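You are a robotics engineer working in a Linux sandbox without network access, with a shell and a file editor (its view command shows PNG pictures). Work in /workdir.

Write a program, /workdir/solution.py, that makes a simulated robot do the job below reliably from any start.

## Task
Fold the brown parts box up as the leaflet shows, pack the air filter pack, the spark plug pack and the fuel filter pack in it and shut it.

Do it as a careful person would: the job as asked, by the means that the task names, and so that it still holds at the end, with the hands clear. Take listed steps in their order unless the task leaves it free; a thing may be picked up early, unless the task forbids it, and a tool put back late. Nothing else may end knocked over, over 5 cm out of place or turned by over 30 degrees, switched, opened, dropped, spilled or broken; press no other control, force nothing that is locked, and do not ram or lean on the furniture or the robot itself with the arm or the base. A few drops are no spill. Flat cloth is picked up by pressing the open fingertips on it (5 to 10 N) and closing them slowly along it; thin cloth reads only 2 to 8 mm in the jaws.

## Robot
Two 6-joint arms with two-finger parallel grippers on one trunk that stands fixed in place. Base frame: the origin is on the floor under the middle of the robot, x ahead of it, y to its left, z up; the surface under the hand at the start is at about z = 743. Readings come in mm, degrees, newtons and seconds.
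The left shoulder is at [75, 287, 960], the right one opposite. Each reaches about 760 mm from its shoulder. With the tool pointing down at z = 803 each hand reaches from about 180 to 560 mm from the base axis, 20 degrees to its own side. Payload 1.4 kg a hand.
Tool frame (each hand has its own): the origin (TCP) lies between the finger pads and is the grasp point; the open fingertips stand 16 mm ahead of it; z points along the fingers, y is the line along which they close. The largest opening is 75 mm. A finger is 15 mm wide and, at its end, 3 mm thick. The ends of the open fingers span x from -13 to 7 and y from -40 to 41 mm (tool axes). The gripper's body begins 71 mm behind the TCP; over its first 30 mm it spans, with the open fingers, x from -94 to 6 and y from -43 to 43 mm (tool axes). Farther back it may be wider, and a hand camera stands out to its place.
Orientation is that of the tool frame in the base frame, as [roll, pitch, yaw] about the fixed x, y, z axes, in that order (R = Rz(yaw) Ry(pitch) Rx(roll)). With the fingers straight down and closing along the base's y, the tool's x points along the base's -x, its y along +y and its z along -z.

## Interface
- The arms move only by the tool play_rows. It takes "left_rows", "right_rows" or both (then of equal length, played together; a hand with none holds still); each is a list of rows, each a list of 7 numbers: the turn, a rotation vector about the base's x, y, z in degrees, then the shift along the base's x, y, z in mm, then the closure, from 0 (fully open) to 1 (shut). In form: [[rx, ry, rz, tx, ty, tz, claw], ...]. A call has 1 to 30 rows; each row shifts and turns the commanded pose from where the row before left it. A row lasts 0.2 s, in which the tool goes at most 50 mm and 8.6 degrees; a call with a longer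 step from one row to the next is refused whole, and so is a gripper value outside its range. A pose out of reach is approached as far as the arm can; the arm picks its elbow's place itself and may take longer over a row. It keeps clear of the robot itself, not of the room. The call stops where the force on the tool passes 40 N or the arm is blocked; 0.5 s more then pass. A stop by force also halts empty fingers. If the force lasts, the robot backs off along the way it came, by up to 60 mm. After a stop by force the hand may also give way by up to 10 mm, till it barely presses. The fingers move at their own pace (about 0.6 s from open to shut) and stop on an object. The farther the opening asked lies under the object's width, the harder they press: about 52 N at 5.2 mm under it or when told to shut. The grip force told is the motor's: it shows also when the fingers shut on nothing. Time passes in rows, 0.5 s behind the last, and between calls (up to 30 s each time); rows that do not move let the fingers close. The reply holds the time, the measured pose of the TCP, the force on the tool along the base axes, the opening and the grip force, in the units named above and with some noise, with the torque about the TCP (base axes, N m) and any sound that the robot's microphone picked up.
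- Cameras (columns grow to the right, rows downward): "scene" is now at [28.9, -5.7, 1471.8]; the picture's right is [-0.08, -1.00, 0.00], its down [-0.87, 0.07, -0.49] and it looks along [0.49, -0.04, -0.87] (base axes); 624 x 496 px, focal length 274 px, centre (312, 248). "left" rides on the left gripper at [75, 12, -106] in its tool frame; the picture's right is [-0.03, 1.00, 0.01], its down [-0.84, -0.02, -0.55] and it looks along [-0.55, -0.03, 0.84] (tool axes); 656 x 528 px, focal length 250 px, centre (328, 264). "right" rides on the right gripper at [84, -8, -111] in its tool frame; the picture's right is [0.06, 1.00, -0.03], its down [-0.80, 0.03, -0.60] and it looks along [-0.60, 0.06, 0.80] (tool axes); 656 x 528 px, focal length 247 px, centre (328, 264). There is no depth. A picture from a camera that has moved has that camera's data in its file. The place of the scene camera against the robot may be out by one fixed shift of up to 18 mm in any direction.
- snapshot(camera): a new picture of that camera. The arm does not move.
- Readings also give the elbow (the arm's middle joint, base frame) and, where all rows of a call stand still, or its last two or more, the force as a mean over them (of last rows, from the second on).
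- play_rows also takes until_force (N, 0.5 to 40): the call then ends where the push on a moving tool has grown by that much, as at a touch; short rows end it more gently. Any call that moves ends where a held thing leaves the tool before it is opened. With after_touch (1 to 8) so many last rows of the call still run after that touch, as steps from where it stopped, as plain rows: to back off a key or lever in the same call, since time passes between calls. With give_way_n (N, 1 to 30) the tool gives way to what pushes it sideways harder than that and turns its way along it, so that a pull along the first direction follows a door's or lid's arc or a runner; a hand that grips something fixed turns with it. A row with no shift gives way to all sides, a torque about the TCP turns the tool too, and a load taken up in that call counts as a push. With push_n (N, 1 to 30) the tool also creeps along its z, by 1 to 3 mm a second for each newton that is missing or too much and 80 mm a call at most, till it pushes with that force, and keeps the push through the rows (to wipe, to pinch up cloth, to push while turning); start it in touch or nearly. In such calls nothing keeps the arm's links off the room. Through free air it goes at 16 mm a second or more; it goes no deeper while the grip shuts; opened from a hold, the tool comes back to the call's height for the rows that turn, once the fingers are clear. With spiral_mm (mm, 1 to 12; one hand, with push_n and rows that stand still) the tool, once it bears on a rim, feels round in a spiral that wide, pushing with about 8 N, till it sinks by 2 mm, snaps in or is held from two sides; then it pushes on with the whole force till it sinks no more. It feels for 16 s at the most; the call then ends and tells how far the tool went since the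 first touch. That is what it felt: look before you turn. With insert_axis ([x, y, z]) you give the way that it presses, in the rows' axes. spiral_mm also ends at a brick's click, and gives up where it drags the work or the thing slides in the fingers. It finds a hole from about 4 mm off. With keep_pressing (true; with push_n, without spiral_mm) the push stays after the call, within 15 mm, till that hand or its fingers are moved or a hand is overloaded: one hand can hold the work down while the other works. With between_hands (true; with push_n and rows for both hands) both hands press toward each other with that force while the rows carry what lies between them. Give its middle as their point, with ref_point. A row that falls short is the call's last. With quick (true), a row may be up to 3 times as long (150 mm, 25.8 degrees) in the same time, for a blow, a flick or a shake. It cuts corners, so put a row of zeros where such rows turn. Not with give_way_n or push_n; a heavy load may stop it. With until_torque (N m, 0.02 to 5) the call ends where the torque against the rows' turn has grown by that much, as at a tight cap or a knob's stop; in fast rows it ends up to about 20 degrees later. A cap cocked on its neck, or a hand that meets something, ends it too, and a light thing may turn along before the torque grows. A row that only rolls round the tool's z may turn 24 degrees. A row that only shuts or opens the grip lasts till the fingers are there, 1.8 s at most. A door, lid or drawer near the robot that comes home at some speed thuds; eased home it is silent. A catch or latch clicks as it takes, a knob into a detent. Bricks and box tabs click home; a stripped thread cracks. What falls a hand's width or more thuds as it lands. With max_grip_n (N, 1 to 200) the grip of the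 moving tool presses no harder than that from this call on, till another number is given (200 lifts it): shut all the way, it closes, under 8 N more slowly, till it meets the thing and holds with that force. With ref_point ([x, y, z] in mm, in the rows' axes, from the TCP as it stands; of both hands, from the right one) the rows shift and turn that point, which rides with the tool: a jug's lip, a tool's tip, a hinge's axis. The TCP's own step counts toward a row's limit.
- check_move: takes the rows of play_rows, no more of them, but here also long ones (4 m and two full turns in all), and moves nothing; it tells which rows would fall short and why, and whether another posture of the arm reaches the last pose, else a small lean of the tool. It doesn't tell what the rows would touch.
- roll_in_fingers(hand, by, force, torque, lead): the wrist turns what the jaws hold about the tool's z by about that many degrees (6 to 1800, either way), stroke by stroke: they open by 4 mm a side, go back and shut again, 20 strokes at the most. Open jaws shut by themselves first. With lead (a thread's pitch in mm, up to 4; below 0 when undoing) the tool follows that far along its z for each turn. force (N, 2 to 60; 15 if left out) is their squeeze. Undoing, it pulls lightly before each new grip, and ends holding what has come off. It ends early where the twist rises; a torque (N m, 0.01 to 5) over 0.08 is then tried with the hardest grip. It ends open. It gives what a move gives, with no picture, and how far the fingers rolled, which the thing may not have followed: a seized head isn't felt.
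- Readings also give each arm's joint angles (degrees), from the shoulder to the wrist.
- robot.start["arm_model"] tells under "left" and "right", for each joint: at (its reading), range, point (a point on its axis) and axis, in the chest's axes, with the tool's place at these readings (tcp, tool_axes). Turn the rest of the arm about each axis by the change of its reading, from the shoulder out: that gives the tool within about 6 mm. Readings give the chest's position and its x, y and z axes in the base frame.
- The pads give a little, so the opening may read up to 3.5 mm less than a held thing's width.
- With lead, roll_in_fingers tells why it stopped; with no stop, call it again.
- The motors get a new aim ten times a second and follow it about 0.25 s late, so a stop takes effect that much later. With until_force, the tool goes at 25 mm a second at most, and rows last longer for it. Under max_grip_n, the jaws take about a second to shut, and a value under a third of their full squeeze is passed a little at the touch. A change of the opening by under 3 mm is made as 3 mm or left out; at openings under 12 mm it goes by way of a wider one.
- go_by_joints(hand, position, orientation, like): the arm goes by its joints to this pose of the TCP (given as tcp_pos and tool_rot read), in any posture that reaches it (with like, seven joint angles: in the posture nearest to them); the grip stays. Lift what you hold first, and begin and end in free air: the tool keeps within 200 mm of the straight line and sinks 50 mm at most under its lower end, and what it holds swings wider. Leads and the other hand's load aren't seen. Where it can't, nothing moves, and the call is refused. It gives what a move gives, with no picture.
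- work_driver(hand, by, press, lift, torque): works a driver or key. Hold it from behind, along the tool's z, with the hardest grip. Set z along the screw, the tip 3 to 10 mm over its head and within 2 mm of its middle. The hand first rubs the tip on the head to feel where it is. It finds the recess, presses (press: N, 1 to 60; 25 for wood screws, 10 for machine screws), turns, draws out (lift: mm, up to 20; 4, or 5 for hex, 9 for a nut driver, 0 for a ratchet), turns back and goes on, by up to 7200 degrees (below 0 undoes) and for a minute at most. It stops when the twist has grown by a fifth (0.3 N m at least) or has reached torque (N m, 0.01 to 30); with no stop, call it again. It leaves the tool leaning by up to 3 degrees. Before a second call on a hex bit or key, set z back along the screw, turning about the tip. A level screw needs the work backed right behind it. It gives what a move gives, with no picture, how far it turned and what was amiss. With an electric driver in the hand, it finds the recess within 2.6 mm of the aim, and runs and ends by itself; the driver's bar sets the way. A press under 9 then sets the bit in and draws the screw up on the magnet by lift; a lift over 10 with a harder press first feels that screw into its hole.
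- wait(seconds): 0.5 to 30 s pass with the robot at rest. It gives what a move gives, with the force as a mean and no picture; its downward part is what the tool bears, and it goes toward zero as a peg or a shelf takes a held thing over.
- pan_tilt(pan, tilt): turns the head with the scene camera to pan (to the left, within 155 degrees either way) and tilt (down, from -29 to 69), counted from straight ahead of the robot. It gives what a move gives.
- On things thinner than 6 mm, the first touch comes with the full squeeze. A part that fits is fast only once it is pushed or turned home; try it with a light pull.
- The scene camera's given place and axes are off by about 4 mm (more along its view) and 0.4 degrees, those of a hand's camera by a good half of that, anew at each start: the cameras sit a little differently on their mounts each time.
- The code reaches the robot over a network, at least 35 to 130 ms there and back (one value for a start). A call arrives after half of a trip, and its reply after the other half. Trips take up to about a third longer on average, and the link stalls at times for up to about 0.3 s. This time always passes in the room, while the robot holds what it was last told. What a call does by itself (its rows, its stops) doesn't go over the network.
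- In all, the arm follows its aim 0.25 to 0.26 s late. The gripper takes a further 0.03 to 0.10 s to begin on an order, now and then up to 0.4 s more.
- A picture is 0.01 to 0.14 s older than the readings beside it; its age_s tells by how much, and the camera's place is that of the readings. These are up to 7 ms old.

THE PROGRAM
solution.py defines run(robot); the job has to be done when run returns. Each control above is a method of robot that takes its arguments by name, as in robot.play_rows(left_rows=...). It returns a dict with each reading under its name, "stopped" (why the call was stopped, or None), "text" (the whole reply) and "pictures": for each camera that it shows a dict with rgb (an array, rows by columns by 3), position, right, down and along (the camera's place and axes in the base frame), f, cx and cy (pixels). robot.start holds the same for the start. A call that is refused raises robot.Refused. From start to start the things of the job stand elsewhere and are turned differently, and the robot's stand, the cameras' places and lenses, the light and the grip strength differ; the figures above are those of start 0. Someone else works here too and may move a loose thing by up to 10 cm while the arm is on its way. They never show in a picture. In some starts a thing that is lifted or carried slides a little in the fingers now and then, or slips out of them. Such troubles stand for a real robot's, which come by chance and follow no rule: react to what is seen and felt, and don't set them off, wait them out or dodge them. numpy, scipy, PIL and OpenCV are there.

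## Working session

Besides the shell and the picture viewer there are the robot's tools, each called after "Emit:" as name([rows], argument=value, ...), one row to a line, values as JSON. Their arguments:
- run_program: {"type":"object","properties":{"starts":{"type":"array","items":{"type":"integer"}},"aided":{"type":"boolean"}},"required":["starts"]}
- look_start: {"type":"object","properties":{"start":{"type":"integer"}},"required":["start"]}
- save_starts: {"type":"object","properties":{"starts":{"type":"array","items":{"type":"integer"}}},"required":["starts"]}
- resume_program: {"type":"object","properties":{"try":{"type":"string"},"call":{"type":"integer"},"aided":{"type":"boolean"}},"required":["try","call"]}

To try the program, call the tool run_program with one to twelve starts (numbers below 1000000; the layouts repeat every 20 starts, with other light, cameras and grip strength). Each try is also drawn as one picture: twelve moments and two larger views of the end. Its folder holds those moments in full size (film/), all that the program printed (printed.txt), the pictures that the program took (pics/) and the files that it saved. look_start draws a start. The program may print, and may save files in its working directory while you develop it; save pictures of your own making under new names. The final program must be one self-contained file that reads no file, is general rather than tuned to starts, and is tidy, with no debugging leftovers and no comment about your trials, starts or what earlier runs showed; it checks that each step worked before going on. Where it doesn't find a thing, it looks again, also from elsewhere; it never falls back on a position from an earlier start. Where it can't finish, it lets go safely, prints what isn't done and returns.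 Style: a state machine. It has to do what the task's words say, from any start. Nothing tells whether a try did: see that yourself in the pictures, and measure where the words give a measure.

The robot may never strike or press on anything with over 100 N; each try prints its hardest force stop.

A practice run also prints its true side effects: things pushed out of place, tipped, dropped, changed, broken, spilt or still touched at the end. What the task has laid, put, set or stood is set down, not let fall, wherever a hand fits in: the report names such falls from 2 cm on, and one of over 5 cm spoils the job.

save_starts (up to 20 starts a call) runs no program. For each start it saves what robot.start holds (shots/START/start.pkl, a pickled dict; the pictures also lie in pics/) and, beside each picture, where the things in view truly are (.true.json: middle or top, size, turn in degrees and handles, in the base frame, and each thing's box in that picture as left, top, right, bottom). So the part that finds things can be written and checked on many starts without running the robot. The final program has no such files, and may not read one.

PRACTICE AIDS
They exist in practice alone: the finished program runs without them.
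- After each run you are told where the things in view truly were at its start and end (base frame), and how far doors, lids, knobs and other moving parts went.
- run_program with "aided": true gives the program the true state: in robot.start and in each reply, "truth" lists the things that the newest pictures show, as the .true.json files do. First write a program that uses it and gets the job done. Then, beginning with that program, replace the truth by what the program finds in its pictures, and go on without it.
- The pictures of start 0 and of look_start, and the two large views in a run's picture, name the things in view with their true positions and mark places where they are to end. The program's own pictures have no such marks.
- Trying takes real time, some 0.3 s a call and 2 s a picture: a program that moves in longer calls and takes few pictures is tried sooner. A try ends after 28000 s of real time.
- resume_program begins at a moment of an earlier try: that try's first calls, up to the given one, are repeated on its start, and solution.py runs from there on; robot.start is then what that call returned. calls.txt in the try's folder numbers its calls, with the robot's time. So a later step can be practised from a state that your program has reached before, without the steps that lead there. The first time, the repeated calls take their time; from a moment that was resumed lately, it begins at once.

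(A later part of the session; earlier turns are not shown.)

Emit:
run_program(starts=[140,141,143,148,149,150,153,154,156,157])

```text
start 140: the program ran to its end; ended at 1125 s after 725 calls; force stops 0; side effects: none; picture: runs/109_start140/film.png
truly, at the start (base frame, mm): brown parts box middle [376.0, -61.0, 744.0], turned 11.0 degrees; air filter pack middle [496.0, 367.0, 753.0], turned 2.0 degrees; brown parts box inside top [376.0, -60.0, 746.0], turned 11.0 degrees; spark plug pack middle [508.0, -373.0, 756.0], turned -12.0 degrees; fuel filter pack middle [581.0, -200.0, 754.0], turned -77.0 degrees; brown parts box left front ear middle [275.0, -189.0, 744.0], turned to -0.0 degrees (shut 90.0, open 0.0); brown parts box back wall middle [356.0, 45.0, 744.0], turned to -0.0 degrees (shut 90.0, open 0.0); brown parts box lid middle [338.0, 147.0, 744.0], turned to 0.0 degrees (shut 90.0, open 0.0); brown parts box wall top middle [401.0, -197.0, 744.0], turned to -0.0 degrees (shut 90.0, open 0.0); brown parts box inner wall middle [407.0, -226.0, 744.0], turned to -0.0 degrees (shut 90.0, open 0.0); brown parts box front wall middle [396.0, -168.0, 744.0], turned to -0.0 degrees (shut 90.0, open 0.0); brown parts box left lid wing middle [226.0, 129.0, 744.0], turned to 0.0 degrees (shut 90.0, open 0.0); brown parts box left back ear middle [236.0, 22.0, 744.0], turned to 0.0 degrees (shut 90.0, open 0.0); brown parts box lid flap middle [320.0, 243.0, 744.0], turned to 0.0 degrees (shut 90.0, open 0.0); brown parts box left side middle [255.0, -84.0, 744.0], turned to 0.0 degrees (shut 90.0, open 0.0); brown parts box right lid wing middle [448.0, 170.0, 744.0], turned to 0.0 degrees (shut 90.0, open 0.0)
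truly, at the end (base frame, mm): brown parts box wall top middle [401.0, -167.0, 797.0], turned to 86.6 degrees (shut 90.0, open 0.0); brown parts box front wall middle [401.0, -170.0, 771.0], turned to 89.5 degrees (shut 90.0, open 0.0); brown parts box inner wall middle [401.0, -163.0, 772.0], turned to 92.7 degrees (shut 90.0, open 0.0); brown parts box left side middle [301.0, -92.0, 771.0], turned to 89.6 degrees (shut 90.0, open 0.0); brown parts box left lid wing middle [307.0, -87.0, 774.0], turned to 92.7 degrees (shut 90.0, open 0.0); brown parts box lid middle [398.0, -81.0, 795.0], turned to 94.0 degrees (shut 90.0, open 0.0)
truly, parts that move: brown parts box left front ear turns from 90 (shut) to 0 (open) degrees: -0 at the start, -23.4 to 158.7 on the way, 89.6 at the end; brown parts box back wall turns from 90 (shut) to 0 (open) degrees: -0 at the start, -0.1 to 90.5 on the way, 87.7 at the end; brown parts box lid turns from 90 (shut) to 0 (open) degrees: 0 at the start, -2.3 to 94 on the way, 94 at the end; brown parts box wall top turns from 90 (shut) to 0 (open) degrees: -0 at the start, -0.1 to 97.1 on the way, 86.6 at the end; brown parts box inner wall turns from 90 (shut) to 0 (open) degrees: -0 at the start, -0 to 108.7 on the way, 92.7 at the end; brown parts box front wall turns from 90 (shut) to 0 (open) degrees: -0 at the start, -0.1 to 90.5 on the way, 89.5 at the end; brown parts box left lid wing turns from 90 (shut) to 0 (open) degrees: 0 at the start, 0 to 172 on the way, 92.7 at the end; brown parts box left back ear turns from 90 (shut) to 0 (open) degrees: 0 at the start, -23.3 to 163.6 on the way, 89.5 at the end
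The box is folded, packed and shut.

start 141: the program ran to its end; ended at 1126 s after 716 calls; force stops 0; side effects: none; picture: runs/109_start141/film.png
truly, at the start (base frame, mm): brown parts box middle [324.0, -103.0, 734.0], turned 2.0 degrees; air filter pack middle [324.0, -352.0, 743.0], turned 176.0 degrees; brown parts box inside top [324.0, -101.0, 735.0], turned 2.0 degrees; spark plug pack middle [484.0, -377.0, 745.0], turned -32.0 degrees; fuel filter pack middle [420.0, 356.0, 744.0], turned -130.0 degrees; brown parts box inner wall middle [328.0, -270.0, 734.0], turned to -0.0 degrees (shut 90.0, open 0.0); brown parts box wall top middle [327.0, -241.0, 734.0], turned to -0.0 degrees (shut 90.0, open 0.0); brown parts box front wall middle [327.0, -211.0, 734.0], turned to -0.0 degrees (shut 90.0, open 0.0); brown parts box back wall middle [321.0, 6.0, 734.0], turned to -0.0 degrees (shut 90.0, open 0.0); brown parts box lid middle [318.0, 109.0, 734.0], turned to 0.0 degrees (shut 90.0, open 0.0); brown parts box left back ear middle [198.0, 2.0, 734.0], turned to 0.0 degrees (shut 90.0, open 0.0); brown parts box left front ear middle [204.0, -213.0, 734.0], turned to -0.0 degrees (shut 90.0, open 0.0); brown parts box right front ear middle [450.0, -207.0, 734.0], turned to -0.0 degrees (shut 90.0, open 0.0); brown parts box left lid wing middle [205.0, 109.0, 734.0], turned to 0.0 degrees (shut 90.0, open 0.0); brown parts box left side middle [201.0, -106.0, 734.0], turned to 0.0 degrees (shut 90.0, open 0.0); brown parts box right back ear middle [444.0, 8.0, 734.0], turned to 0.0 degrees (shut 90.0, open 0.0)
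truly, at the end (base frame, mm): brown parts box wall top middle [399.0, -158.0, 787.0], turned to 87.4 degrees (shut 90.0, open 0.0); brown parts box front wall middle [399.0, -161.0, 761.0], turned to 89.5 degrees (shut 90.0, open 0.0); brown parts box inner wall middle [399.0, -154.0, 761.0], turned to 91.8 degrees (shut 90.0, open 0.0); brown parts box left side middle [303.0, -78.0, 761.0], turned to 89.5 degrees (shut 90.0, open 0.0); brown parts box left lid wing middle [308.0, -74.0, 764.0], turned to 92.4 degrees (shut 90.0, open 0.0); brown parts box lid middle [400.0, -72.0, 785.0], turned to 93.8 degrees (shut 90.0, open 0.0)
truly, parts that move: brown parts box inner wall turns from 90 (shut) to 0 (open) degrees: -0 at the start, -0 to 108.9 on the way, 91.8 at the end; brown parts box wall top turns from 90 (shut) to 0 (open) degrees: -0 at the start, -1.2 to 89.9 on the way, 87.4 at the end; brown parts box front wall turns from 90 (shut) to 0 (open) degrees: -0 at the start, -0.1 to 90.5 on the way, 89.5 at the end; brown parts box back wall turns from 90 (shut) to 0 (open) degrees: -0 at the start, -0.8 to 90.5 on the way, 87.7 at the end; brown parts box lid turns from 90 (shut) to 0 (open) degrees: 0 at the start, -2.4 to 93.8 on the way, 93.8 at the end; brown parts box left back ear turns from 90 (shut) to 0 (open) degrees: 0 at the start, -13.9 to 164.4 on the way, 89.6 at the end; brown parts box left front ear turns from 90 (shut) to 0 (open) degrees: -0 at the start, -13.9 to 156.4 on the way, 89.6 at the end; brown parts box right front ear turns from 90 (shut) to 0 (open) degrees: -0 at the start, -28.9 to 162 on the way, 89.6 at the end
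Trouble in standing the lid up: the front wall is not between the fingers
Trouble in packing: the air filter pack is not between the fingers
The box is folded, packed and shut.

start 143: the program ran to its end; ended at 1209 s after 780 calls; force stops 0; side effects: none; picture: runs/109_start143/film.png
truly, at the start (base frame, mm): brown parts box middle [356.0, 110.0, 736.0], turned 2.0 degrees; air filter pack middle [517.0, -268.0, 746.0], turned -11.0 degrees; brown parts box inside top [356.0, 112.0, 738.0], turned 2.0 degrees; spark plug pack middle [203.0, 450.0, 747.0], turned 28.0 degrees; fuel filter pack middle [347.0, -137.0, 747.0], turned -49.0 degrees; brown parts box back wall middle [351.0, 219.0, 736.0], turned to -0.0 degrees (shut 90.0, open 0.0); brown parts box left back ear middle [228.0, 213.0, 736.0], turned to 0.0 degrees (shut 90.0, open 0.0); brown parts box left side middle [233.0, 105.0, 736.0], turned to 0.0 degrees (shut 90.0, open 0.0); brown parts box left front ear middle [238.0, -2.0, 736.0], turned to -0.0 degrees (shut 90.0, open 0.0); brown parts box inner wall middle [363.0, -57.0, 736.0], turned to -0.0 degrees (shut 90.0, open 0.0); brown parts box wall top middle [362.0, -28.0, 736.0], turned to -0.0 degrees (shut 90.0, open 0.0); brown parts box front wall middle [360.0, 2.0, 736.0], turned to -0.0 degrees (shut 90.0, open 0.0); brown parts box left lid wing middle [234.0, 320.0, 736.0], turned to 0.0 degrees (shut 90.0, open 0.0); brown parts box lid middle [347.0, 322.0, 736.0], turned to 0.0 degrees (shut 90.0, open 0.0); brown parts box right back ear middle [474.0, 223.0, 736.0], turned to 0.0 degrees (shut 90.0, open 0.0); brown parts box right side middle [479.0, 116.0, 736.0], turned to 0.0 degrees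 (shut 90.0, open 0.0)
truly, at the end (base frame, mm): brown parts box wall top middle [403.0, -145.0, 790.0], turned to 85.2 degrees (shut 90.0, open 0.0); brown parts box front wall middle [403.0, -149.0, 763.0], turned to 89.5 degrees (shut 90.0, open 0.0); brown parts box inner wall middle [403.0, -142.0, 764.0], turned to 94.0 degrees (shut 90.0, open 0.0); brown parts box left side middle [308.0, -65.0, 763.0], turned to 89.5 degrees (shut 90.0, open 0.0); brown parts box left lid wing middle [314.0, -61.0, 767.0], turned to 93.4 degrees (shut 90.0, open 0.0); brown parts box lid middle [405.0, -60.0, 787.0], turned to 93.7 degrees (shut 90.0, open 0.0)
truly, parts that move: brown parts box back wall turns from 90 (shut) to 0 (open) degrees: -0 at the start, -0.2 to 90.5 on the way, 87.7 at the end; brown parts box left back ear turns from 90 (shut) to 0 (open) degrees: 0 at the start, -19.5 to 163.4 on the way, 89.6 at the end; brown parts box left side turns from 90 (shut) to 0 (open) degrees: 0 at the start, 0 to 143.5 on the way, 89.5 at the end; brown parts box left front ear turns from 90 (shut) to 0 (open) degrees: -0 at the start, -19.5 to 158 on the way, 89.6 at the end; brown parts box inner wall turns from 90 (shut) to 0 (open) degrees: -0 at the start, -0.2 to 108.6 on the way, 94 at the end; brown parts box wall top turns from 90 (shut) to 0 (open) degrees: -0 at the start, -0.1 to 97.1 on the way, 85.2 at the end; brown parts box front wall turns from 90 (shut) to 0 (open) degrees: -0 at the start, -0.1 to 91.3 on the way, 89.5 at the end; brown parts box left lid wing turns from 90 (shut) to 0 (open) degrees: 0 at the start, 0 to 172 on the way, 93.4 at the end
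The box is folded, packed and shut.

start 148: the program ran to its end; ended at 1224 s after 750 calls; force stops 0; side effects: none; picture: runs/109_start148/film.png
truly, at the start (base frame, mm): brown parts box middle [339.0, 13.0, 736.0], turned 162.0 degrees; air filter pack middle [488.0, 267.0, 745.0], turned -165.0 degrees; brown parts box inside top [338.0, 11.0, 737.0], turned 162.0 degrees; spark plug pack middle [465.0, -252.0, 747.0], turned 88.0 degrees; fuel filter pack middle [428.0, -394.0, 747.0], turned -31.0 degrees; brown parts box left lid wing middle [378.0, -226.0, 736.0], turned to 0.0 degrees (shut 90.0, open 0.0); brown parts box lid middle [272.0, -188.0, 736.0], turned to 0.0 degrees (shut 90.0, open 0.0); brown parts box left back ear middle [422.0, -128.0, 736.0], turned to 0.0 degrees (shut 90.0, open 0.0); brown parts box back wall middle [305.0, -90.0, 736.0], turned to -0.0 degrees (shut 90.0, open 0.0); brown parts box lid flap middle [242.0, -281.0, 736.0], turned to 0.0 degrees (shut 90.0, open 0.0); brown parts box right side middle [222.0, 51.0, 736.0], turned to 0.0 degrees (shut 90.0, open 0.0); brown parts box right front ear middle [256.0, 154.0, 736.0], turned to -0.0 degrees (shut 90.0, open 0.0); brown parts box front wall middle [373.0, 116.0, 736.0], turned to -0.0 degrees (shut 90.0, open 0.0); brown parts box right lid wing middle [165.0, -156.0, 736.0], turned to 0.0 degrees (shut 90.0, open 0.0); brown parts box right back ear middle [188.0, -51.0, 736.0], turned to 0.0 degrees (shut 90.0, open 0.0); brown parts box wall top middle [382.0, 144.0, 736.0], turned to -0.0 degrees (shut 90.0, open 0.0)
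truly, at the end (base frame, mm): brown parts box middle [399.0, 82.0, 736.0], turned -180.0 degrees; brown parts box right front ear middle [332.0, 160.0, 763.0], turned to 89.6 degrees (shut 90.0, open 0.0); brown parts box wall top middle [399.0, 161.0, 789.0], turned to 86.6 degrees (shut 90.0, open 0.0); brown parts box front wall middle [399.0, 164.0, 763.0], turned to 89.5 degrees (shut 90.0, open 0.0); brown parts box inner wall middle [399.0, 157.0, 763.0], turned to 92.6 degrees (shut 90.0, open 0.0); brown parts box lid flap middle [399.0, 153.0, 760.0], turned to 85.1 degrees (shut 90.0, open 0.0); brown parts box right side middle [303.0, 82.0, 763.0], turned to 89.7 degrees (shut 90.0, open 0.0); brown parts box right lid wing middle [309.0, 77.0, 765.0], turned to 93.4 degrees (shut 90.0, open 0.0); brown parts box lid middle [400.0, 75.0, 786.0], turned to 94.7 degrees (shut 90.0, open 0.0)
truly, parts that move: brown parts box left lid wing turns from 90 (shut) to 0 (open) degrees: 0 at the start, 0 to 172 on the way, 93.2 at the end; brown parts box lid turns from 90 (shut) to 0 (open) degrees: 0 at the start, -2.8 to 94.7 on the way, 94.7 at the end; brown parts box left back ear turns from 90 (shut) to 0 (open) degrees: 0 at the start, -27.9 to 162.4 on the way, 89.4 at the end; brown parts box back wall turns from 90 (shut) to 0 (open) degrees: -0 at the start, -1.2 to 90.5 on the way, 87.8 at the end; brown parts box lid flap turns from 90 (shut) to 0 (open) degrees: 0 at the start, -8.7 to 110.1 on the way, 85.1 at the end; brown parts box right side turns from 90 (shut) to 0 (open) degrees: 0 at the start, 0 to 144 on the way, 89.7 at the end; brown parts box right front ear turns from 90 (shut) to 0 (open) degrees: -0 at the start, -20.9 to 157.2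 on the way, 89.6 at the end; brown parts box front wall turns from 90 (shut) to 0 (open) degrees: -0 at the start, -1.1 to 90.5 on the way, 89.5 at the end
The box is folded, packed and shut.

start 149: the program ran to its end; ended at 1175 s after 763 calls; force stops 0; side effects: none; picture: runs/109_start149/film.png
truly, at the start (base frame, mm): brown parts box middle [519.0, 120.0, 742.0], turned 21.0 degrees; air filter pack middle [424.0, -154.0, 752.0], turned -22.0 degrees; brown parts box inside top [518.0, 122.0, 743.0], turned 21.0 degrees; spark plug pack middle [570.0, 475.0, 753.0], turned 170.0 degrees; fuel filter pack middle [453.0, -308.0, 752.0], turned -91.0 degrees; brown parts box lid flap middle [409.0, 410.0, 742.0], turned to 0.0 degrees (shut 90.0, open 0.0); brown parts box left lid wing middle [337.0, 281.0, 742.0], turned to 0.0 degrees (shut 90.0, open 0.0); brown parts box left front ear middle [442.0, -24.0, 742.0], turned to -0.0 degrees (shut 90.0, open 0.0); brown parts box left side middle [403.0, 76.0, 742.0], turned to 0.0 degrees (shut 90.0, open 0.0); brown parts box lid middle [444.0, 318.0, 742.0], turned to 0.0 degrees (shut 90.0, open 0.0); brown parts box left back ear middle [365.0, 177.0, 742.0], turned to 0.0 degrees (shut 90.0, open 0.0); brown parts box right lid wing middle [547.0, 361.0, 742.0], turned to 0.0 degrees (shut 90.0, open 0.0); brown parts box front wall middle [557.0, 19.0, 742.0], turned to -0.0 degrees (shut 90.0, open 0.0); brown parts box wall top middle [568.0, -9.0, 742.0], turned to -0.0 degrees (shut 90.0, open 0.0); brown parts box inner wall middle [578.0, -36.0, 742.0], turned to -0.0 degrees (shut 90.0, open 0.0); brown parts box back wall middle [480.0, 221.0, 742.0], turned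 to -0.0 degrees (shut 90.0, open 0.0)
truly, at the end (base frame, mm): brown parts box wall top middle [407.0, -166.0, 795.0], turned to 86.7 degrees (shut 90.0, open 0.0); brown parts box front wall middle [407.0, -169.0, 768.0], turned to 89.5 degrees (shut 90.0, open 0.0); brown parts box inner wall middle [407.0, -162.0, 769.0], turned to 92.5 degrees (shut 90.0, open 0.0); brown parts box left side middle [312.0, -87.0, 768.0], turned to 89.6 degrees (shut 90.0, open 0.0); brown parts box left lid wing middle [317.0, -82.0, 772.0], turned to 92.3 degrees (shut 90.0, open 0.0); brown parts box lid middle [408.0, -81.0, 792.0], turned to 94.1 degrees (shut 90.0, open 0.0)
truly, parts that move: brown parts box lid flap turns from 90 (shut) to 0 (open) degrees: 0 at the start, -9 to 118.7 on the way, 85.7 at the end; brown parts box left lid wing turns from 90 (shut) to 0 (open) degrees: 0 at the start, 0 to 172 on the way, 92.3 at the end; brown parts box left front ear turns from 90 (shut) to 0 (open) degrees: -0 at the start, -20.9 to 160.1 on the way, 89.6 at the end; brown parts box left side turns from 90 (shut) to 0 (open) degrees: 0 at the start, 0 to 144 on the way, 89.6 at the end; brown parts box lid turns from 90 (shut) to 0 (open) degrees: 0 at the start, -2.5 to 94.1 on the way, 94.1 at the end; brown parts box left back ear turns from 90 (shut) to 0 (open) degrees: 0 at the start, -20.9 to 163.4 on the way, 89.5 at the end; brown parts box right lid wing turns from 90 (shut) to 0 (open) degrees: 0 at the start, 0 to 172 on the way, 94.1 at the end; brown parts box front wall turns from 90 (shut) to 0 (open) degrees: -0 at the start, -0.1 to 90.5 on the way, 89.5 at the end
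The box is folded, packed and shut.

start 150: the program ran to its end; ended at 1263 s after 781 calls; force stops 0; side effects: none; picture: runs/109_start150/film.png
truly, at the start (base frame, mm): brown parts box middle [455.0, -155.0, 732.0], turned -29.0 degrees; air filter pack middle [441.0, 268.0, 741.0], turned 13.0 degrees; brown parts box inside top [456.0, -153.0, 734.0], turned -29.0 degrees; spark plug pack middle [217.0, -262.0, 742.0], turned 57.0 degrees; fuel filter pack middle [426.0, -541.0, 742.0], turned -12.0 degrees; brown parts box inner wall middle [373.0, -301.0, 732.0], turned to -0.0 degrees (shut 90.0, open 0.0); brown parts box wall top middle [387.0, -275.0, 732.0], turned to -0.0 degrees (shut 90.0, open 0.0); brown parts box front wall middle [402.0, -249.0, 732.0], turned to -0.0 degrees (shut 90.0, open 0.0); brown parts box left side middle [347.0, -94.0, 732.0], turned to 0.0 degrees (shut 90.0, open 0.0); brown parts box left back ear middle [400.0, -1.0, 732.0], turned to 0.0 degrees (shut 90.0, open 0.0); brown parts box left front ear middle [295.0, -188.0, 732.0], turned to -0.0 degrees (shut 90.0, open 0.0); brown parts box right front ear middle [509.0, -309.0, 732.0], turned to -0.0 degrees (shut 90.0, open 0.0); brown parts box left lid wing middle [462.0, 88.0, 732.0], turned to 0.0 degrees (shut 90.0, open 0.0); brown parts box back wall middle [508.0, -60.0, 732.0], turned to -0.0 degrees (shut 90.0, open 0.0); brown parts box right side middle [562.0, -215.0, 732.0], turned to 0.0 degrees (shut 90.0, open 0.0); brown parts box lid middle [558.0, 30.0, 732.0], turned to 0.0 degrees (shut 90.0, open 0.0)
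truly, at the end (base frame, mm): brown parts box wall top middle [391.0, -165.0, 785.0], turned to 84.8 degrees (shut 90.0, open 0.0); brown parts box front wall middle [391.0, -169.0, 759.0], turned to 89.5 degrees (shut 90.0, open 0.0); brown parts box inner wall middle [391.0, -162.0, 760.0], turned to 94.3 degrees (shut 90.0, open 0.0); brown parts box left side middle [296.0, -85.0, 759.0], turned to 89.6 degrees (shut 90.0, open 0.0); brown parts box left lid wing middle [302.0, -81.0, 762.0], turned to 93.6 degrees (shut 90.0, open 0.0); brown parts box lid middle [392.0, -80.0, 783.0], turned to 93.8 degrees (shut 90.0, open 0.0)
truly, parts that move: brown parts box inner wall turns from 90 (shut) to 0 (open) degrees: -0 at the start, -0 to 110 on the way, 94.3 at the end; brown parts box wall top turns from 90 (shut) to 0 (open) degrees: -0 at the start, -2 to 90.1 on the way, 84.8 at the end; brown parts box front wall turns from 90 (shut) to 0 (open) degrees: -0 at the start, -0.3 to 90.5 on the way, 89.5 at the end; brown parts box left side turns from 90 (shut) to 0 (open) degrees: 0 at the start, 0 to 144.8 on the way, 89.6 at the end; brown parts box left back ear turns from 90 (shut) to 0 (open) degrees: 0 at the start, -22.9 to 163.1 on the way, 90 at the end; brown parts box left front ear turns from 90 (shut) to 0 (open) degrees: -0 at the start, -23 to 158.8 on the way, 89.6 at the end; brown parts box right front ear turns from 90 (shut) to 0 (open) degrees: -0 at the start, -26.6 to 159.7 on the way, 89.6 at the end; brown parts box left lid wing turns from 90 (shut) to 0 (open) degrees: 0 at the start, 0 to 172 on the way, 93.6 at the end
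Trouble in packing: the air filter pack lay where no grasp reaches it
The box is folded, packed and shut.

start 153: the program ran to its end; ended at 1157 s after 756 calls; force stops 0; side effects: none; picture: runs/109_start153/film.png
truly, at the start (base frame, mm): brown parts box middle [379.0, -185.0, 750.0], turned 25.0 degrees; air filter pack middle [286.0, -506.0, 760.0], turned -24.0 degrees; brown parts box inside top [379.0, -184.0, 751.0], turned 25.0 degrees; spark plug pack middle [498.0, 285.0, 761.0], turned 152.0 degrees; fuel filter pack middle [214.0, -420.0, 760.0], turned 94.0 degrees; brown parts box lid middle [291.0, 6.0, 750.0], turned to -0.0 degrees (shut 90.0, open 0.0); brown parts box left lid wing middle [188.0, -38.0, 750.0], turned to 0.0 degrees (shut 90.0, open 0.0); brown parts box back wall middle [334.0, -87.0, 750.0], turned to -0.0 degrees (shut 90.0, open 0.0); brown parts box lid flap middle [250.0, 96.0, 750.0], turned to 0.0 degrees (shut 90.0, open 0.0); brown parts box left front ear middle [313.0, -335.0, 750.0], turned to -0.0 degrees (shut 90.0, open 0.0); brown parts box left back ear middle [223.0, -139.0, 750.0], turned to 0.0 degrees (shut 90.0, open 0.0); brown parts box right lid wing middle [392.0, 56.0, 750.0], turned to 0.0 degrees (shut 90.0, open 0.0); brown parts box wall top middle [437.0, -311.0, 750.0], turned to -0.0 degrees (shut 90.0, open 0.0); brown parts box front wall middle [425.0, -284.0, 750.0], turned to -0.0 degrees (shut 90.0, open 0.0); brown parts box inner wall middle [449.0, -338.0, 750.0], turned to -0.0 degrees (shut 90.0, open 0.0); brown parts box right back ear middle [446.0, -36.0, 750.0], turned to 0.0 degrees (shut 90.0, open 0.0)
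truly, at the end (base frame, mm): brown parts box wall top middle [399.0, -147.0, 803.0], turned to 88.7 degrees (shut 90.0, open 0.0); brown parts box front wall middle [399.0, -150.0, 777.0], turned to 89.5 degrees (shut 90.0, open 0.0); brown parts box inner wall middle [399.0, -143.0, 777.0], turned to 90.5 degrees (shut 90.0, open 0.0); brown parts box left side middle [304.0, -66.0, 777.0], turned to 89.7 degrees (shut 90.0, open 0.0); brown parts box left lid wing middle [310.0, -62.0, 779.0], turned to 92.1 degrees (shut 90.0, open 0.0); brown parts box lid middle [401.0, -61.0, 800.0], turned to 94.7 degrees (shut 90.0, open 0.0)
truly, parts that move: brown parts box lid turns from 90 (shut) to 0 (open) degrees: -0 at the start, -2.8 to 94.7 on the way, 94.7 at the end; brown parts box left lid wing turns from 90 (shut) to 0 (open) degrees: 0 at the start, 0 to 172 on the way, 92.1 at the end; brown parts box back wall turns from 90 (shut) to 0 (open) degrees: -0 at the start, -0.1 to 90.5 on the way, 87.8 at the end; brown parts box lid flap turns from 90 (shut) to 0 (open) degrees: 0 at the start, -8.3 to 107.1 on the way, 85.1 at the end; brown parts box left front ear turns from 90 (shut) to 0 (open) degrees: -0 at the start, -20.6 to 158.6 on the way, 89.6 at the end; brown parts box left back ear turns from 90 (shut) to 0 (open) degrees: 0 at the start, -20.6 to 162.1 on the way, 89.6 at the end; brown parts box right lid wing turns from 90 (shut) to 0 (open) degrees: 0 at the start, 0 to 172 on the way, 90.3 at the end; brown parts box wall top turns from 90 (shut) to 0 (open) degrees: -0 at the start, -0.1 to 97.3 on the way, 88.7 at the end
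Trouble in standing the lid up: the front wall is not between the fingers
The box is folded, packed and shut.

start 154: the program ran to its end; ended at 1091 s after 709 calls; force stops 0; side effects: none; picture: runs/109_start154/film.png
truly, at the start (base frame, mm): brown parts box middle [394.0, -10.0, 742.0], turned 3.0 degrees; air filter pack middle [302.0, -405.0, 753.0], turned -97.0 degrees; brown parts box inside top [394.0, -8.0, 744.0], turned 3.0 degrees; spark plug pack middle [470.0, -269.0, 753.0], turned -16.0 degrees; fuel filter pack middle [348.0, 380.0, 753.0], turned -24.0 degrees; brown parts box inner wall middle [403.0, -177.0, 742.0], turned to -0.0 degrees (shut 90.0, open 0.0); brown parts box wall top middle [402.0, -148.0, 742.0], turned to -0.0 degrees (shut 90.0, open 0.0); brown parts box front wall middle [400.0, -118.0, 742.0], turned to -0.0 degrees (shut 90.0, open 0.0); brown parts box left front ear middle [277.0, -124.0, 742.0], turned to -0.0 degrees (shut 90.0, open 0.0); brown parts box left side middle [271.0, -16.0, 742.0], turned to 0.0 degrees (shut 90.0, open 0.0); brown parts box right front ear middle [523.0, -110.0, 742.0], turned to -0.0 degrees (shut 90.0, open 0.0); brown parts box lid flap middle [377.0, 300.0, 742.0], turned to 0.0 degrees (shut 90.0, open 0.0); brown parts box right side middle [517.0, -3.0, 742.0], turned to 0.0 degrees (shut 90.0, open 0.0); brown parts box left lid wing middle [270.0, 198.0, 742.0], turned to 0.0 degrees (shut 90.0, open 0.0); brown parts box back wall middle [388.0, 98.0, 742.0], turned to -0.0 degrees (shut 90.0, open 0.0); brown parts box left back ear middle [265.0, 91.0, 742.0], turned to 0.0 degrees (shut 90.0, open 0.0)
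truly, at the end (base frame, mm): brown parts box wall top middle [399.0, -175.0, 796.0], turned to 86.8 degrees (shut 90.0, open 0.0); brown parts box front wall middle [399.0, -178.0, 769.0], turned to 89.5 degrees (shut 90.0, open 0.0); brown parts box inner wall middle [399.0, -171.0, 770.0], turned to 92.4 degrees (shut 90.0, open 0.0); brown parts box left side middle [305.0, -94.0, 769.0], turned to 89.6 degrees (shut 90.0, open 0.0); brown parts box left lid wing middle [311.0, -90.0, 772.0], turned to 94.2 degrees (shut 90.0, open 0.0); brown parts box lid middle [402.0, -90.0, 793.0], turned to 94.0 degrees (shut 90.0, open 0.0)
truly, parts that move: brown parts box inner wall turns from 90 (shut) to 0 (open) degrees: -0 at the start, -0 to 108.6 on the way, 92.4 at the end; brown parts box wall top turns from 90 (shut) to 0 (open) degrees: -0 at the start, -0.1 to 97.7 on the way, 86.8 at the end; brown parts box front wall turns from 90 (shut) to 0 (open) degrees: -0 at the start, -0.1 to 91 on the way, 89.5 at the end; brown parts box left front ear turns from 90 (shut) to 0 (open) degrees: -0 at the start, -20.3 to 159.5 on the way, 89.6 at the end; brown parts box left side turns from 90 (shut) to 0 (open) degrees: 0 at the start, 0 to 144 on the way, 89.6 at the end; brown parts box right front ear turns from 90 (shut) to 0 (open) degrees: -0 at the start, -18.9 to 161 on the way, 89.6 at the end; brown parts box lid flap turns from 90 (shut) to 0 (open) degrees: 0 at the start, -9 to 123.4 on the way, 85.9 at the end; brown parts box right side turns from 90 (shut) to 0 (open) degrees: 0 at the start, 0 to 143.3 on the way, 89.6 at the end
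The box is folded, packed and shut.

start 156: the program ran to its end; ended at 1200 s after 760 calls; force stops 0; side effects: none; picture: runs/109_start156/film.png
truly, at the start (base frame, mm): brown parts box middle [396.0, -38.0, 733.0], turned -24.0 degrees; air filter pack middle [478.0, -304.0, 742.0], turned -108.0 degrees; brown parts box inside top [396.0, -36.0, 735.0], turned -24.0 degrees; spark plug pack middle [293.0, 371.0, 744.0], turned -75.0 degrees; fuel filter pack middle [579.0, -272.0, 743.0], turned -45.0 degrees; brown parts box inner wall middle [328.0, -191.0, 733.0], turned to -0.0 degrees (shut 90.0, open 0.0); brown parts box wall top middle [340.0, -164.0, 733.0], turned to -0.0 degrees (shut 90.0, open 0.0); brown parts box right front ear middle [465.0, -186.0, 733.0], turned to -0.0 degrees (shut 90.0, open 0.0); brown parts box front wall middle [352.0, -137.0, 733.0], turned to -0.0 degrees (shut 90.0, open 0.0); brown parts box left back ear middle [326.0, 110.0, 733.0], turned to 0.0 degrees (shut 90.0, open 0.0); brown parts box left side middle [283.0, 12.0, 733.0], turned to 0.0 degrees (shut 90.0, open 0.0); brown parts box left lid wing middle [379.0, 204.0, 733.0], turned to 0.0 degrees (shut 90.0, open 0.0); brown parts box back wall middle [439.0, 61.0, 733.0], turned to -0.0 degrees (shut 90.0, open 0.0); brown parts box right side middle [509.0, -87.0, 733.0], turned to 0.0 degrees (shut 90.0, open 0.0); brown parts box left front ear middle [240.0, -87.0, 733.0], turned to -0.0 degrees (shut 90.0, open 0.0); brown parts box lid middle [481.0, 156.0, 733.0], turned to 0.0 degrees (shut 90.0, open 0.0)
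truly, at the end (base frame, mm): brown parts box wall top middle [391.0, -166.0, 787.0], turned to 86.6 degrees (shut 90.0, open 0.0); brown parts box front wall middle [391.0, -169.0, 760.0], turned to 89.5 degrees (shut 90.0, open 0.0); brown parts box inner wall middle [391.0, -162.0, 761.0], turned to 92.6 degrees (shut 90.0, open 0.0); brown parts box left side middle [299.0, -82.0, 760.0], turned to 89.5 degrees (shut 90.0, open 0.0); brown parts box left lid wing middle [305.0, -78.0, 764.0], turned to 91.9 degrees (shut 90.0, open 0.0); brown parts box lid middle [396.0, -80.0, 784.0], turned to 93.8 degrees (shut 90.0, open 0.0)
truly, parts that move: brown parts box inner wall turns from 90 (shut) to 0 (open) degrees: -0 at the start, -0 to 108.5 on the way, 92.6 at the end; brown parts box wall top turns from 90 (shut) to 0 (open) degrees: -0 at the start, -0.2 to 97.2 on the way, 86.6 at the end; brown parts box right front ear turns from 90 (shut) to 0 (open) degrees: -0 at the start, -27.9 to 160.5 on the way, 89.6 at the end; brown parts box front wall turns from 90 (shut) to 0 (open) degrees: -0 at the start, -0.1 to 90.5 on the way, 89.5 at the end; brown parts box left back ear turns from 90 (shut) to 0 (open) degrees: 0 at the start, -18.2 to 163.5 on the way, 89.6 at the end; brown parts box left side turns from 90 (shut) to 0 (open) degrees: 0 at the start, 0 to 142.9 on the way, 89.5 at the end; brown parts box left lid wing turns from 90 (shut) to 0 (open) degrees: 0 at the start, 0 to 172 on the way, 91.9 at the end; brown parts box back wall turns from 90 (shut) to 0 (open) degrees: -0 at the start, -0.4 to 90.5 on the way, 87.7 at the end
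The box is folded, packed and shut.

start 157: the program ran to its end; ended at 1257 s after 772 calls; force stops 0; side effects: none; picture: runs/109_start157/film.png
truly, at the start (base frame, mm): brown parts box middle [505.0, 17.0, 745.0], turned 53.0 degrees; air filter pack middle [387.0, -386.0, 754.0], turned 50.0 degrees; brown parts box inside top [504.0, 18.0, 747.0], turned 53.0 degrees; spark plug pack middle [574.0, -274.0, 756.0], turned 158.0 degrees; fuel filter pack middle [582.0, 317.0, 755.0], turned 85.0 degrees; brown parts box lid middle [336.0, 144.0, 745.0], turned to -0.0 degrees (shut 90.0, open 0.0); brown parts box left lid wing middle [266.0, 57.0, 745.0], turned to 0.0 degrees (shut 90.0, open 0.0); brown parts box back wall middle [418.0, 82.0, 745.0], turned to -0.0 degrees (shut 90.0, open 0.0); brown parts box lid flap middle [258.0, 204.0, 745.0], turned to -0.0 degrees (shut 90.0, open 0.0); brown parts box left side middle [431.0, -81.0, 745.0], turned to 0.0 degrees (shut 90.0, open 0.0); brown parts box left back ear middle [345.0, -16.0, 745.0], turned to 0.0 degrees (shut 90.0, open 0.0); brown parts box left front ear middle [517.0, -146.0, 745.0], turned to -0.0 degrees (shut 90.0, open 0.0); brown parts box right lid wing middle [401.0, 236.0, 745.0], turned to 0.0 degrees (shut 90.0, open 0.0); brown parts box right back ear middle [493.0, 180.0, 745.0], turned to 0.0 degrees (shut 90.0, open 0.0); brown parts box front wall middle [591.0, -48.0, 745.0], turned to -0.0 degrees (shut 90.0, open 0.0); brown parts box right side middle [579.0, 116.0, 745.0], turned to -0.0 degrees (shut 90.0, open 0.0)
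truly, at the end (base frame, mm): brown parts box wall top middle [409.0, -149.0, 798.0], turned to 85.9 degrees (shut 90.0, open 0.0); brown parts box front wall middle [409.0, -152.0, 772.0], turned to 89.5 degrees (shut 90.0, open 0.0); brown parts box inner wall middle [408.0, -145.0, 773.0], turned to 93.3 degrees (shut 90.0, open 0.0); brown parts box left side middle [310.0, -73.0, 772.0], turned to 89.6 degrees (shut 90.0, open 0.0); brown parts box left lid wing middle [315.0, -69.0, 775.0], turned to 91.4 degrees (shut 90.0, open 0.0); brown parts box lid middle [406.0, -63.0, 795.0], turned to 94.3 degrees (shut 90.0, open 0.0)
truly, parts that move: brown parts box lid turns from 90 (shut) to 0 (open) degrees: -0 at the start, -2.7 to 94.3 on the way, 94.3 at the end; brown parts box left lid wing turns from 90 (shut) to 0 (open) degrees: 0 at the start, 0 to 172 on the way, 91.4 at the end; brown parts box back wall turns from 90 (shut) to 0 (open) degrees: -0 at the start, -0.1 to 90.5 on the way, 87.8 at the end; brown parts box lid flap turns from 90 (shut) to 0 (open) degrees: -0 at the start, -8 to 114.5 on the way, 85.5 at the end; brown parts box left side turns from 90 (shut) to 0 (open) degrees: 0 at the start, 0 to 144.4 on the way, 89.6 at the end; brown parts box left back ear turns from 90 (shut) to 0 (open) degrees: 0 at the start, -21.9 to 164.1 on the way, 89.6 at the end; brown parts box left front ear turns from 90 (shut) to 0 (open) degrees: -0 at the start, -21.9 to 160 on the way, 89.6 at the end; brown parts box right lid wing turns from 90 (shut) to 0 (open) degrees: 0 at the start, 0 to 172 on the way, 88.8 at the end
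Trouble in making room: the fuel filter pack is not between the fingers
The box is folded, packed and shut.
```

```bash
cd /workdir && cmp solution.py solution_final109.py && echo same && wc solution.py && ls runs | grep '^109' && ls runs/109_start141 && ls runs/109_start141/pics | tail -20
```

```text
same
  2284  14112 112805 solution.py
109_start140
109_start141
109_start143
109_start148
109_start149
109_start150
109_start153
109_start154
109_start156
109_start157
calls.txt
film
film.png
pics
printed.txt
solution.py
672_scene.json
672_scene.png
675_left.json
675_left.png
691_left.json
691_left.png
695_scene.json
695_scene.png
698_right.json
698_right.png
724_right.json
724_right.png
752_scene.json
752_scene.png
756_left.json
756_left.png
760_right.json
760_right.png
768_left.json
768_left.png
```

View /workdir/runs/109_start141/film.png

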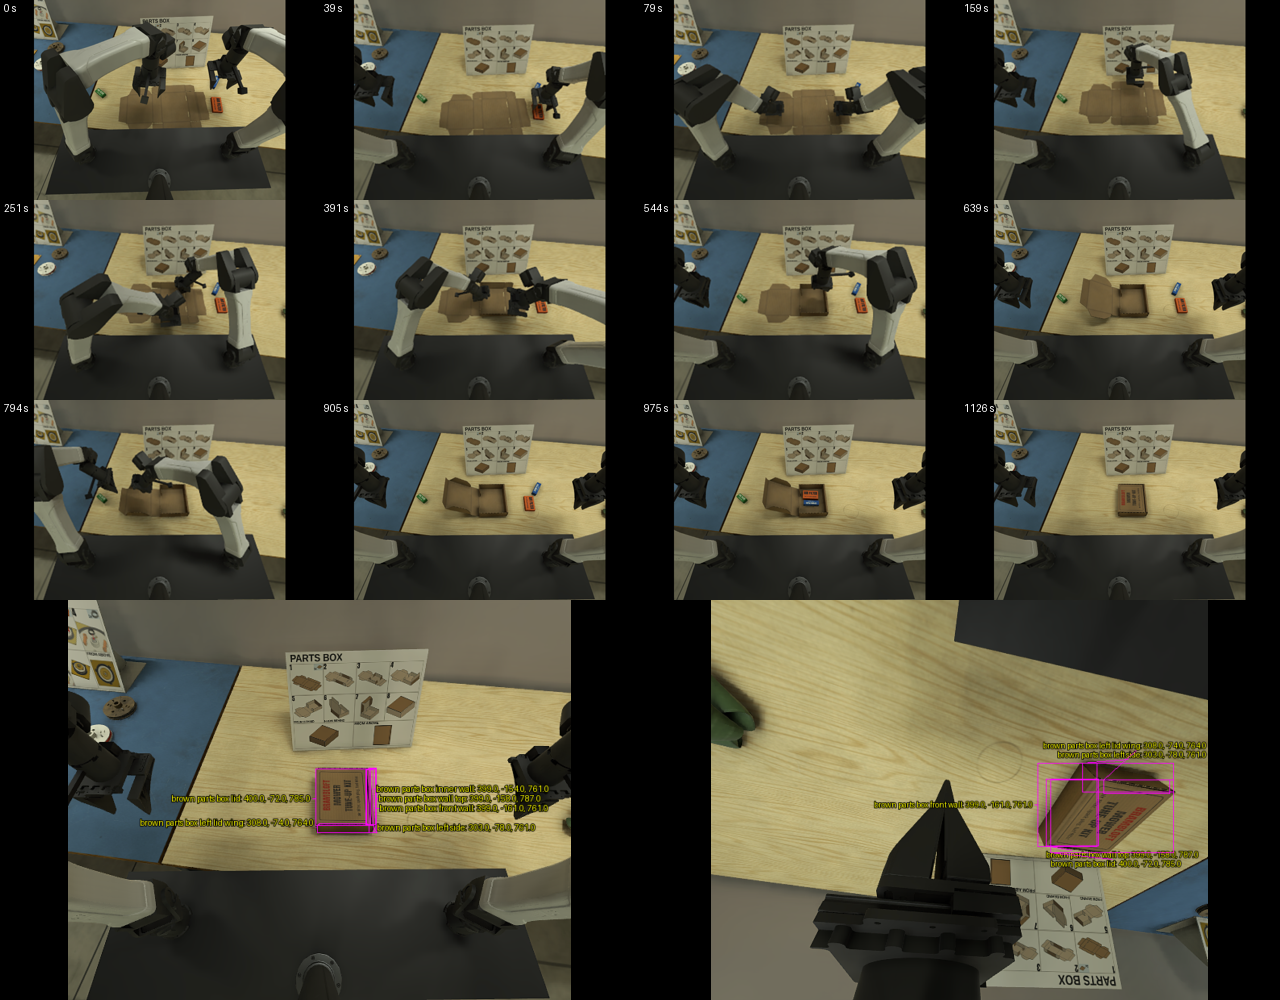

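```bash
cd /workdir && for d in runs/109_*; do echo "== $d"; cat $d/printed.txt; ls $d/pics | grep scene.png | tail -7 | tr '\n' ' '; echo; ls $d/film | tail -4 | tr '\n' ' '; echo; done
```

```text
== runs/109_start140
The box is folded, packed and shut.
631_scene.png 652_scene.png 654_scene.png 675_scene.png 677_scene.png 700_scene.png 763_scene.png 
08_758s.png 09_899s.png 10_970s.png 11_1125s.png 
== runs/109_start141
Trouble in standing the lid up: the front wall is not between the fingers
Trouble in packing: the air filter pack is not between the fingers
The box is folded, packed and shut.
626_scene.png 647_scene.png 649_scene.png 670_scene.png 672_scene.png 695_scene.png 752_scene.png 
08_794s.png 09_905s.png 10_975s.png 11_1126s.png 
== runs/109_start143
The box is folded, packed and shut.
683_scene.png 704_scene.png 706_scene.png 727_scene.png 729_scene.png 759_scene.png 819_scene.png 
08_913s.png 09_1017s.png 10_1153s.png 11_1209s.png 
== runs/109_start148
The box is folded, packed and shut.
658_scene.png 679_scene.png 681_scene.png 704_scene.png 706_scene.png 729_scene.png 788_scene.png 
08_817s.png 09_986s.png 10_1104s.png 11_1224s.png 
== runs/109_start149
The box is folded, packed and shut.
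673_scene.png 694_scene.png 696_scene.png 717_scene.png 719_scene.png 742_scene.png 799_scene.png 
08_766s.png 09_959s.png 10_1025s.png 11_1175s.png 
== runs/109_start150
Trouble in packing: the air filter pack lay where no grasp reaches it
The box is folded, packed and shut.
693_scene.png 714_scene.png 716_scene.png 730_scene.png 732_scene.png 755_scene.png 819_scene.png 
08_984s.png 09_1065s.png 10_1140s.png 11_1263s.png 
== runs/109_start153
Trouble in standing the lid up: the front wall is not between the fingers
The box is folded, packed and shut.
651_scene.png 674_scene.png 676_scene.png 707_scene.png 709_scene.png 732_scene.png 793_scene.png 
08_771s.png 09_933s.png 10_1005s.png 11_1157s.png 
== runs/109_start154
The box is folded, packed and shut.
615_scene.png 638_scene.png 640_scene.png 661_scene.png 663_scene.png 686_scene.png 744_scene.png 
08_725s.png 09_873s.png 10_941s.png 11_1091s.png 
== runs/109_start156
The box is folded, packed and shut.
666_scene.png 687_scene.png 689_scene.png 710_scene.png 712_scene.png 737_scene.png 798_scene.png 
08_790s.png 09_967s.png 10_1082s.png 11_1200s.png 
== runs/109_start157
Trouble in making room: the fuel filter pack is not between the fingers
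The box is folded, packed and shut.
681_scene.png 702_scene.png 704_scene.png 725_scene.png 727_scene.png 750_scene.png 811_scene.png 
08_909s.png 09_1062s.png 10_1136s.png 11_1257s.png 
```

```bash
cd /workdir && sed -n 1,140p solution.py
```

```text
import copy
import itertools
import re
from collections import Counter
from functools import partial

import numpy as np
import cv2
from scipy.spatial.transform import Rotation as Rot

DOWN = np.diag([-1.0, 1.0, -1.0])
JOINTS = [0, 1, 3, 4, 5, 6]


def rot(vec_deg):
    return cv2.Rodrigues(np.radians(np.asarray(vec_deg, float)))[0]


def rotvec(R):
    return Rot.from_matrix(R).as_rotvec(degrees=True)


def rx(a):
    return rot([a, 0, 0])


def ry(a):
    return rot([0, a, 0])


def rz(a):
    return rot([0, 0, a])


def pose(p=(0, 0, 0), R=None):
    T = np.eye(4)
    T[:3, 3] = p
    if R is not None:
        T[:3, :3] = R
    return T


def inv(T):
    return pose(-T[:3, :3].T @ T[:3, 3], T[:3, :3].T)


def apply(T, P):
    return np.asarray(P, float) @ T[:3, :3].T + T[:3, 3]


def unit(v):
    v = np.asarray(v, float)
    return v / np.linalg.norm(v)


def turn_about(point, axis, deg):
    R = rot(np.asarray(axis, float) * deg)
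    return pose(point - R @ point, R)


class Chain:
    """Kinematics of one arm, in the base frame."""

    def __init__(self, model, chest):
        self.at = np.array(model["at"], float)[JOINTS]
        self.range = np.array(model["range"], float)[JOINTS]
        self.point = apply(chest, np.array(model["point"], float)[JOINTS])
        self.axis = np.array([unit(chest[:3, :3] @ np.array(model["axis"][j])) for j in JOINTS])
        u, _, vt = np.linalg.svd(np.array(model["tool_axes"], float).T)
        self.home = chest @ pose(model["tcp"], u @ vt)

    def frames(self, q):
        """Tool pose, and each joint's point and axis."""
        T = np.eye(4)
        points, axes = np.zeros((6, 3)), np.zeros((6, 3))
        for j in range(6):
            points[j], axes[j] = apply(T, self.point[j]), T[:3, :3] @ self.axis[j]
            T = T @ turn_about(self.point[j], self.axis[j], q[j] - self.at[j])
        return T @ self.home, points, axes

    def fk(self, q):
        return self.frames(q)[0]

    def jacobian(self, q):
        T, points, axes = self.frames(q)
        return T, np.vstack([np.cross(axes, T[:3, 3] - points).T * np.pi / 180, axes.T])

    def ik(self, goal, q, rounds=40):
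        """Joint angles nearest to q for the goal, and what is missed (mm)."""
        q = np.array(q, float)
        weight = np.array([1, 1, 1, 3, 3, 3.0])
        for _ in range(rounds):
            T, J = self.jacobian(q)
            e = np.r_[goal[:3, 3] - T[:3, 3], rotvec(goal[:3, :3] @ T[:3, :3].T)] * weight
            if np.linalg.norm(e) < 0.03:
                break
            J = J * weight[:, None]
            dq = np.linalg.solve(J.T @ J + 0.02 * np.eye(6), J.T @ e)
            q = q + dq * min(1.0, 25.0 / max(np.abs(dq).max(), 1e-9))
        return q, float(np.linalg.norm(e))

    def margin(self, q):
        return float(np.minimum(q - self.range[:, 0], self.range[:, 1] - q).min())


# ---- The box as a chain of flat panels (mm; x across, y toward the lid, z up, origin mid-floor) ----

THICK = 2.8


def _mirror(points, sx, sy):
    return [(x * sx, y * sy) for x, y in points]


def _both_sides(half):
    return half + _mirror(half, -1, 1)[::-1]


def _panels():
    """name: (parent, point on the crease, outward direction, outline in the flat blank)."""
    table = {"floor": (None, (0, 0), (0, 0), _both_sides([(96.5, -81.5), (96.5, 81.5)]))}
    table["front"] = ("floor", (0, -81.5), (0, -1), _both_sides([(97.8, -81.5), (97.8, -134.5)]))
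    table["rim"] = ("front", (0, -134.5), (0, -1), _both_sides([(93, -134.5), (93, -141.5)]))
    table["inner"] = ("rim", (0, -141.5), (0, -1), _both_sides([(93, -141.5), (91, -193.5)]))
    table["back"] = ("floor", (0, 81.5), (0, 1), _both_sides([(97.8, 81.5), (97.8, 135)]))
    table["lid"] = ("back", (0, 135), (0, 1), _both_sides([(92, 135), (92, 288.5)]))
    table["flap"] = ("lid", (0, 288.5), (0, 1), _both_sides([(88, 288.5), (77, 333.5)]))
    ear = [(99.5, 78.5), (99.5, 138), (137, 138), (147.5, 119), (147.5, 78.5)]
    wing = [(91.5, 282), (137.5, 264), (137.5, 190), (128, 170), (115, 152), (105, 143), (91.5, 139)]
    for s, tag in ((1, "+"), (-1, "-")):
        side = [(96.5, -78.5), (149.5, -78.5), (149.5, 78.5), (96.5, 78.5)]
        table["side" + tag] = ("floor", (96.5 * s, 0), (s, 0), _mirror(side, s, 1))
        table["fear" + tag] = ("side" + tag, (0, -78.5), (0, -1), _mirror(ear, s, -1))
        table["bear" + tag] = ("side" + tag, (0, 78.5), (0, 1), _mirror(ear, s, 1))
        table["wing" + tag] = ("lid", (91.5 * s, 0), (s, 0), _mirror(wing, s, 1))
    return table


PANELS = _panels()
NAMES = list(PANELS)
```

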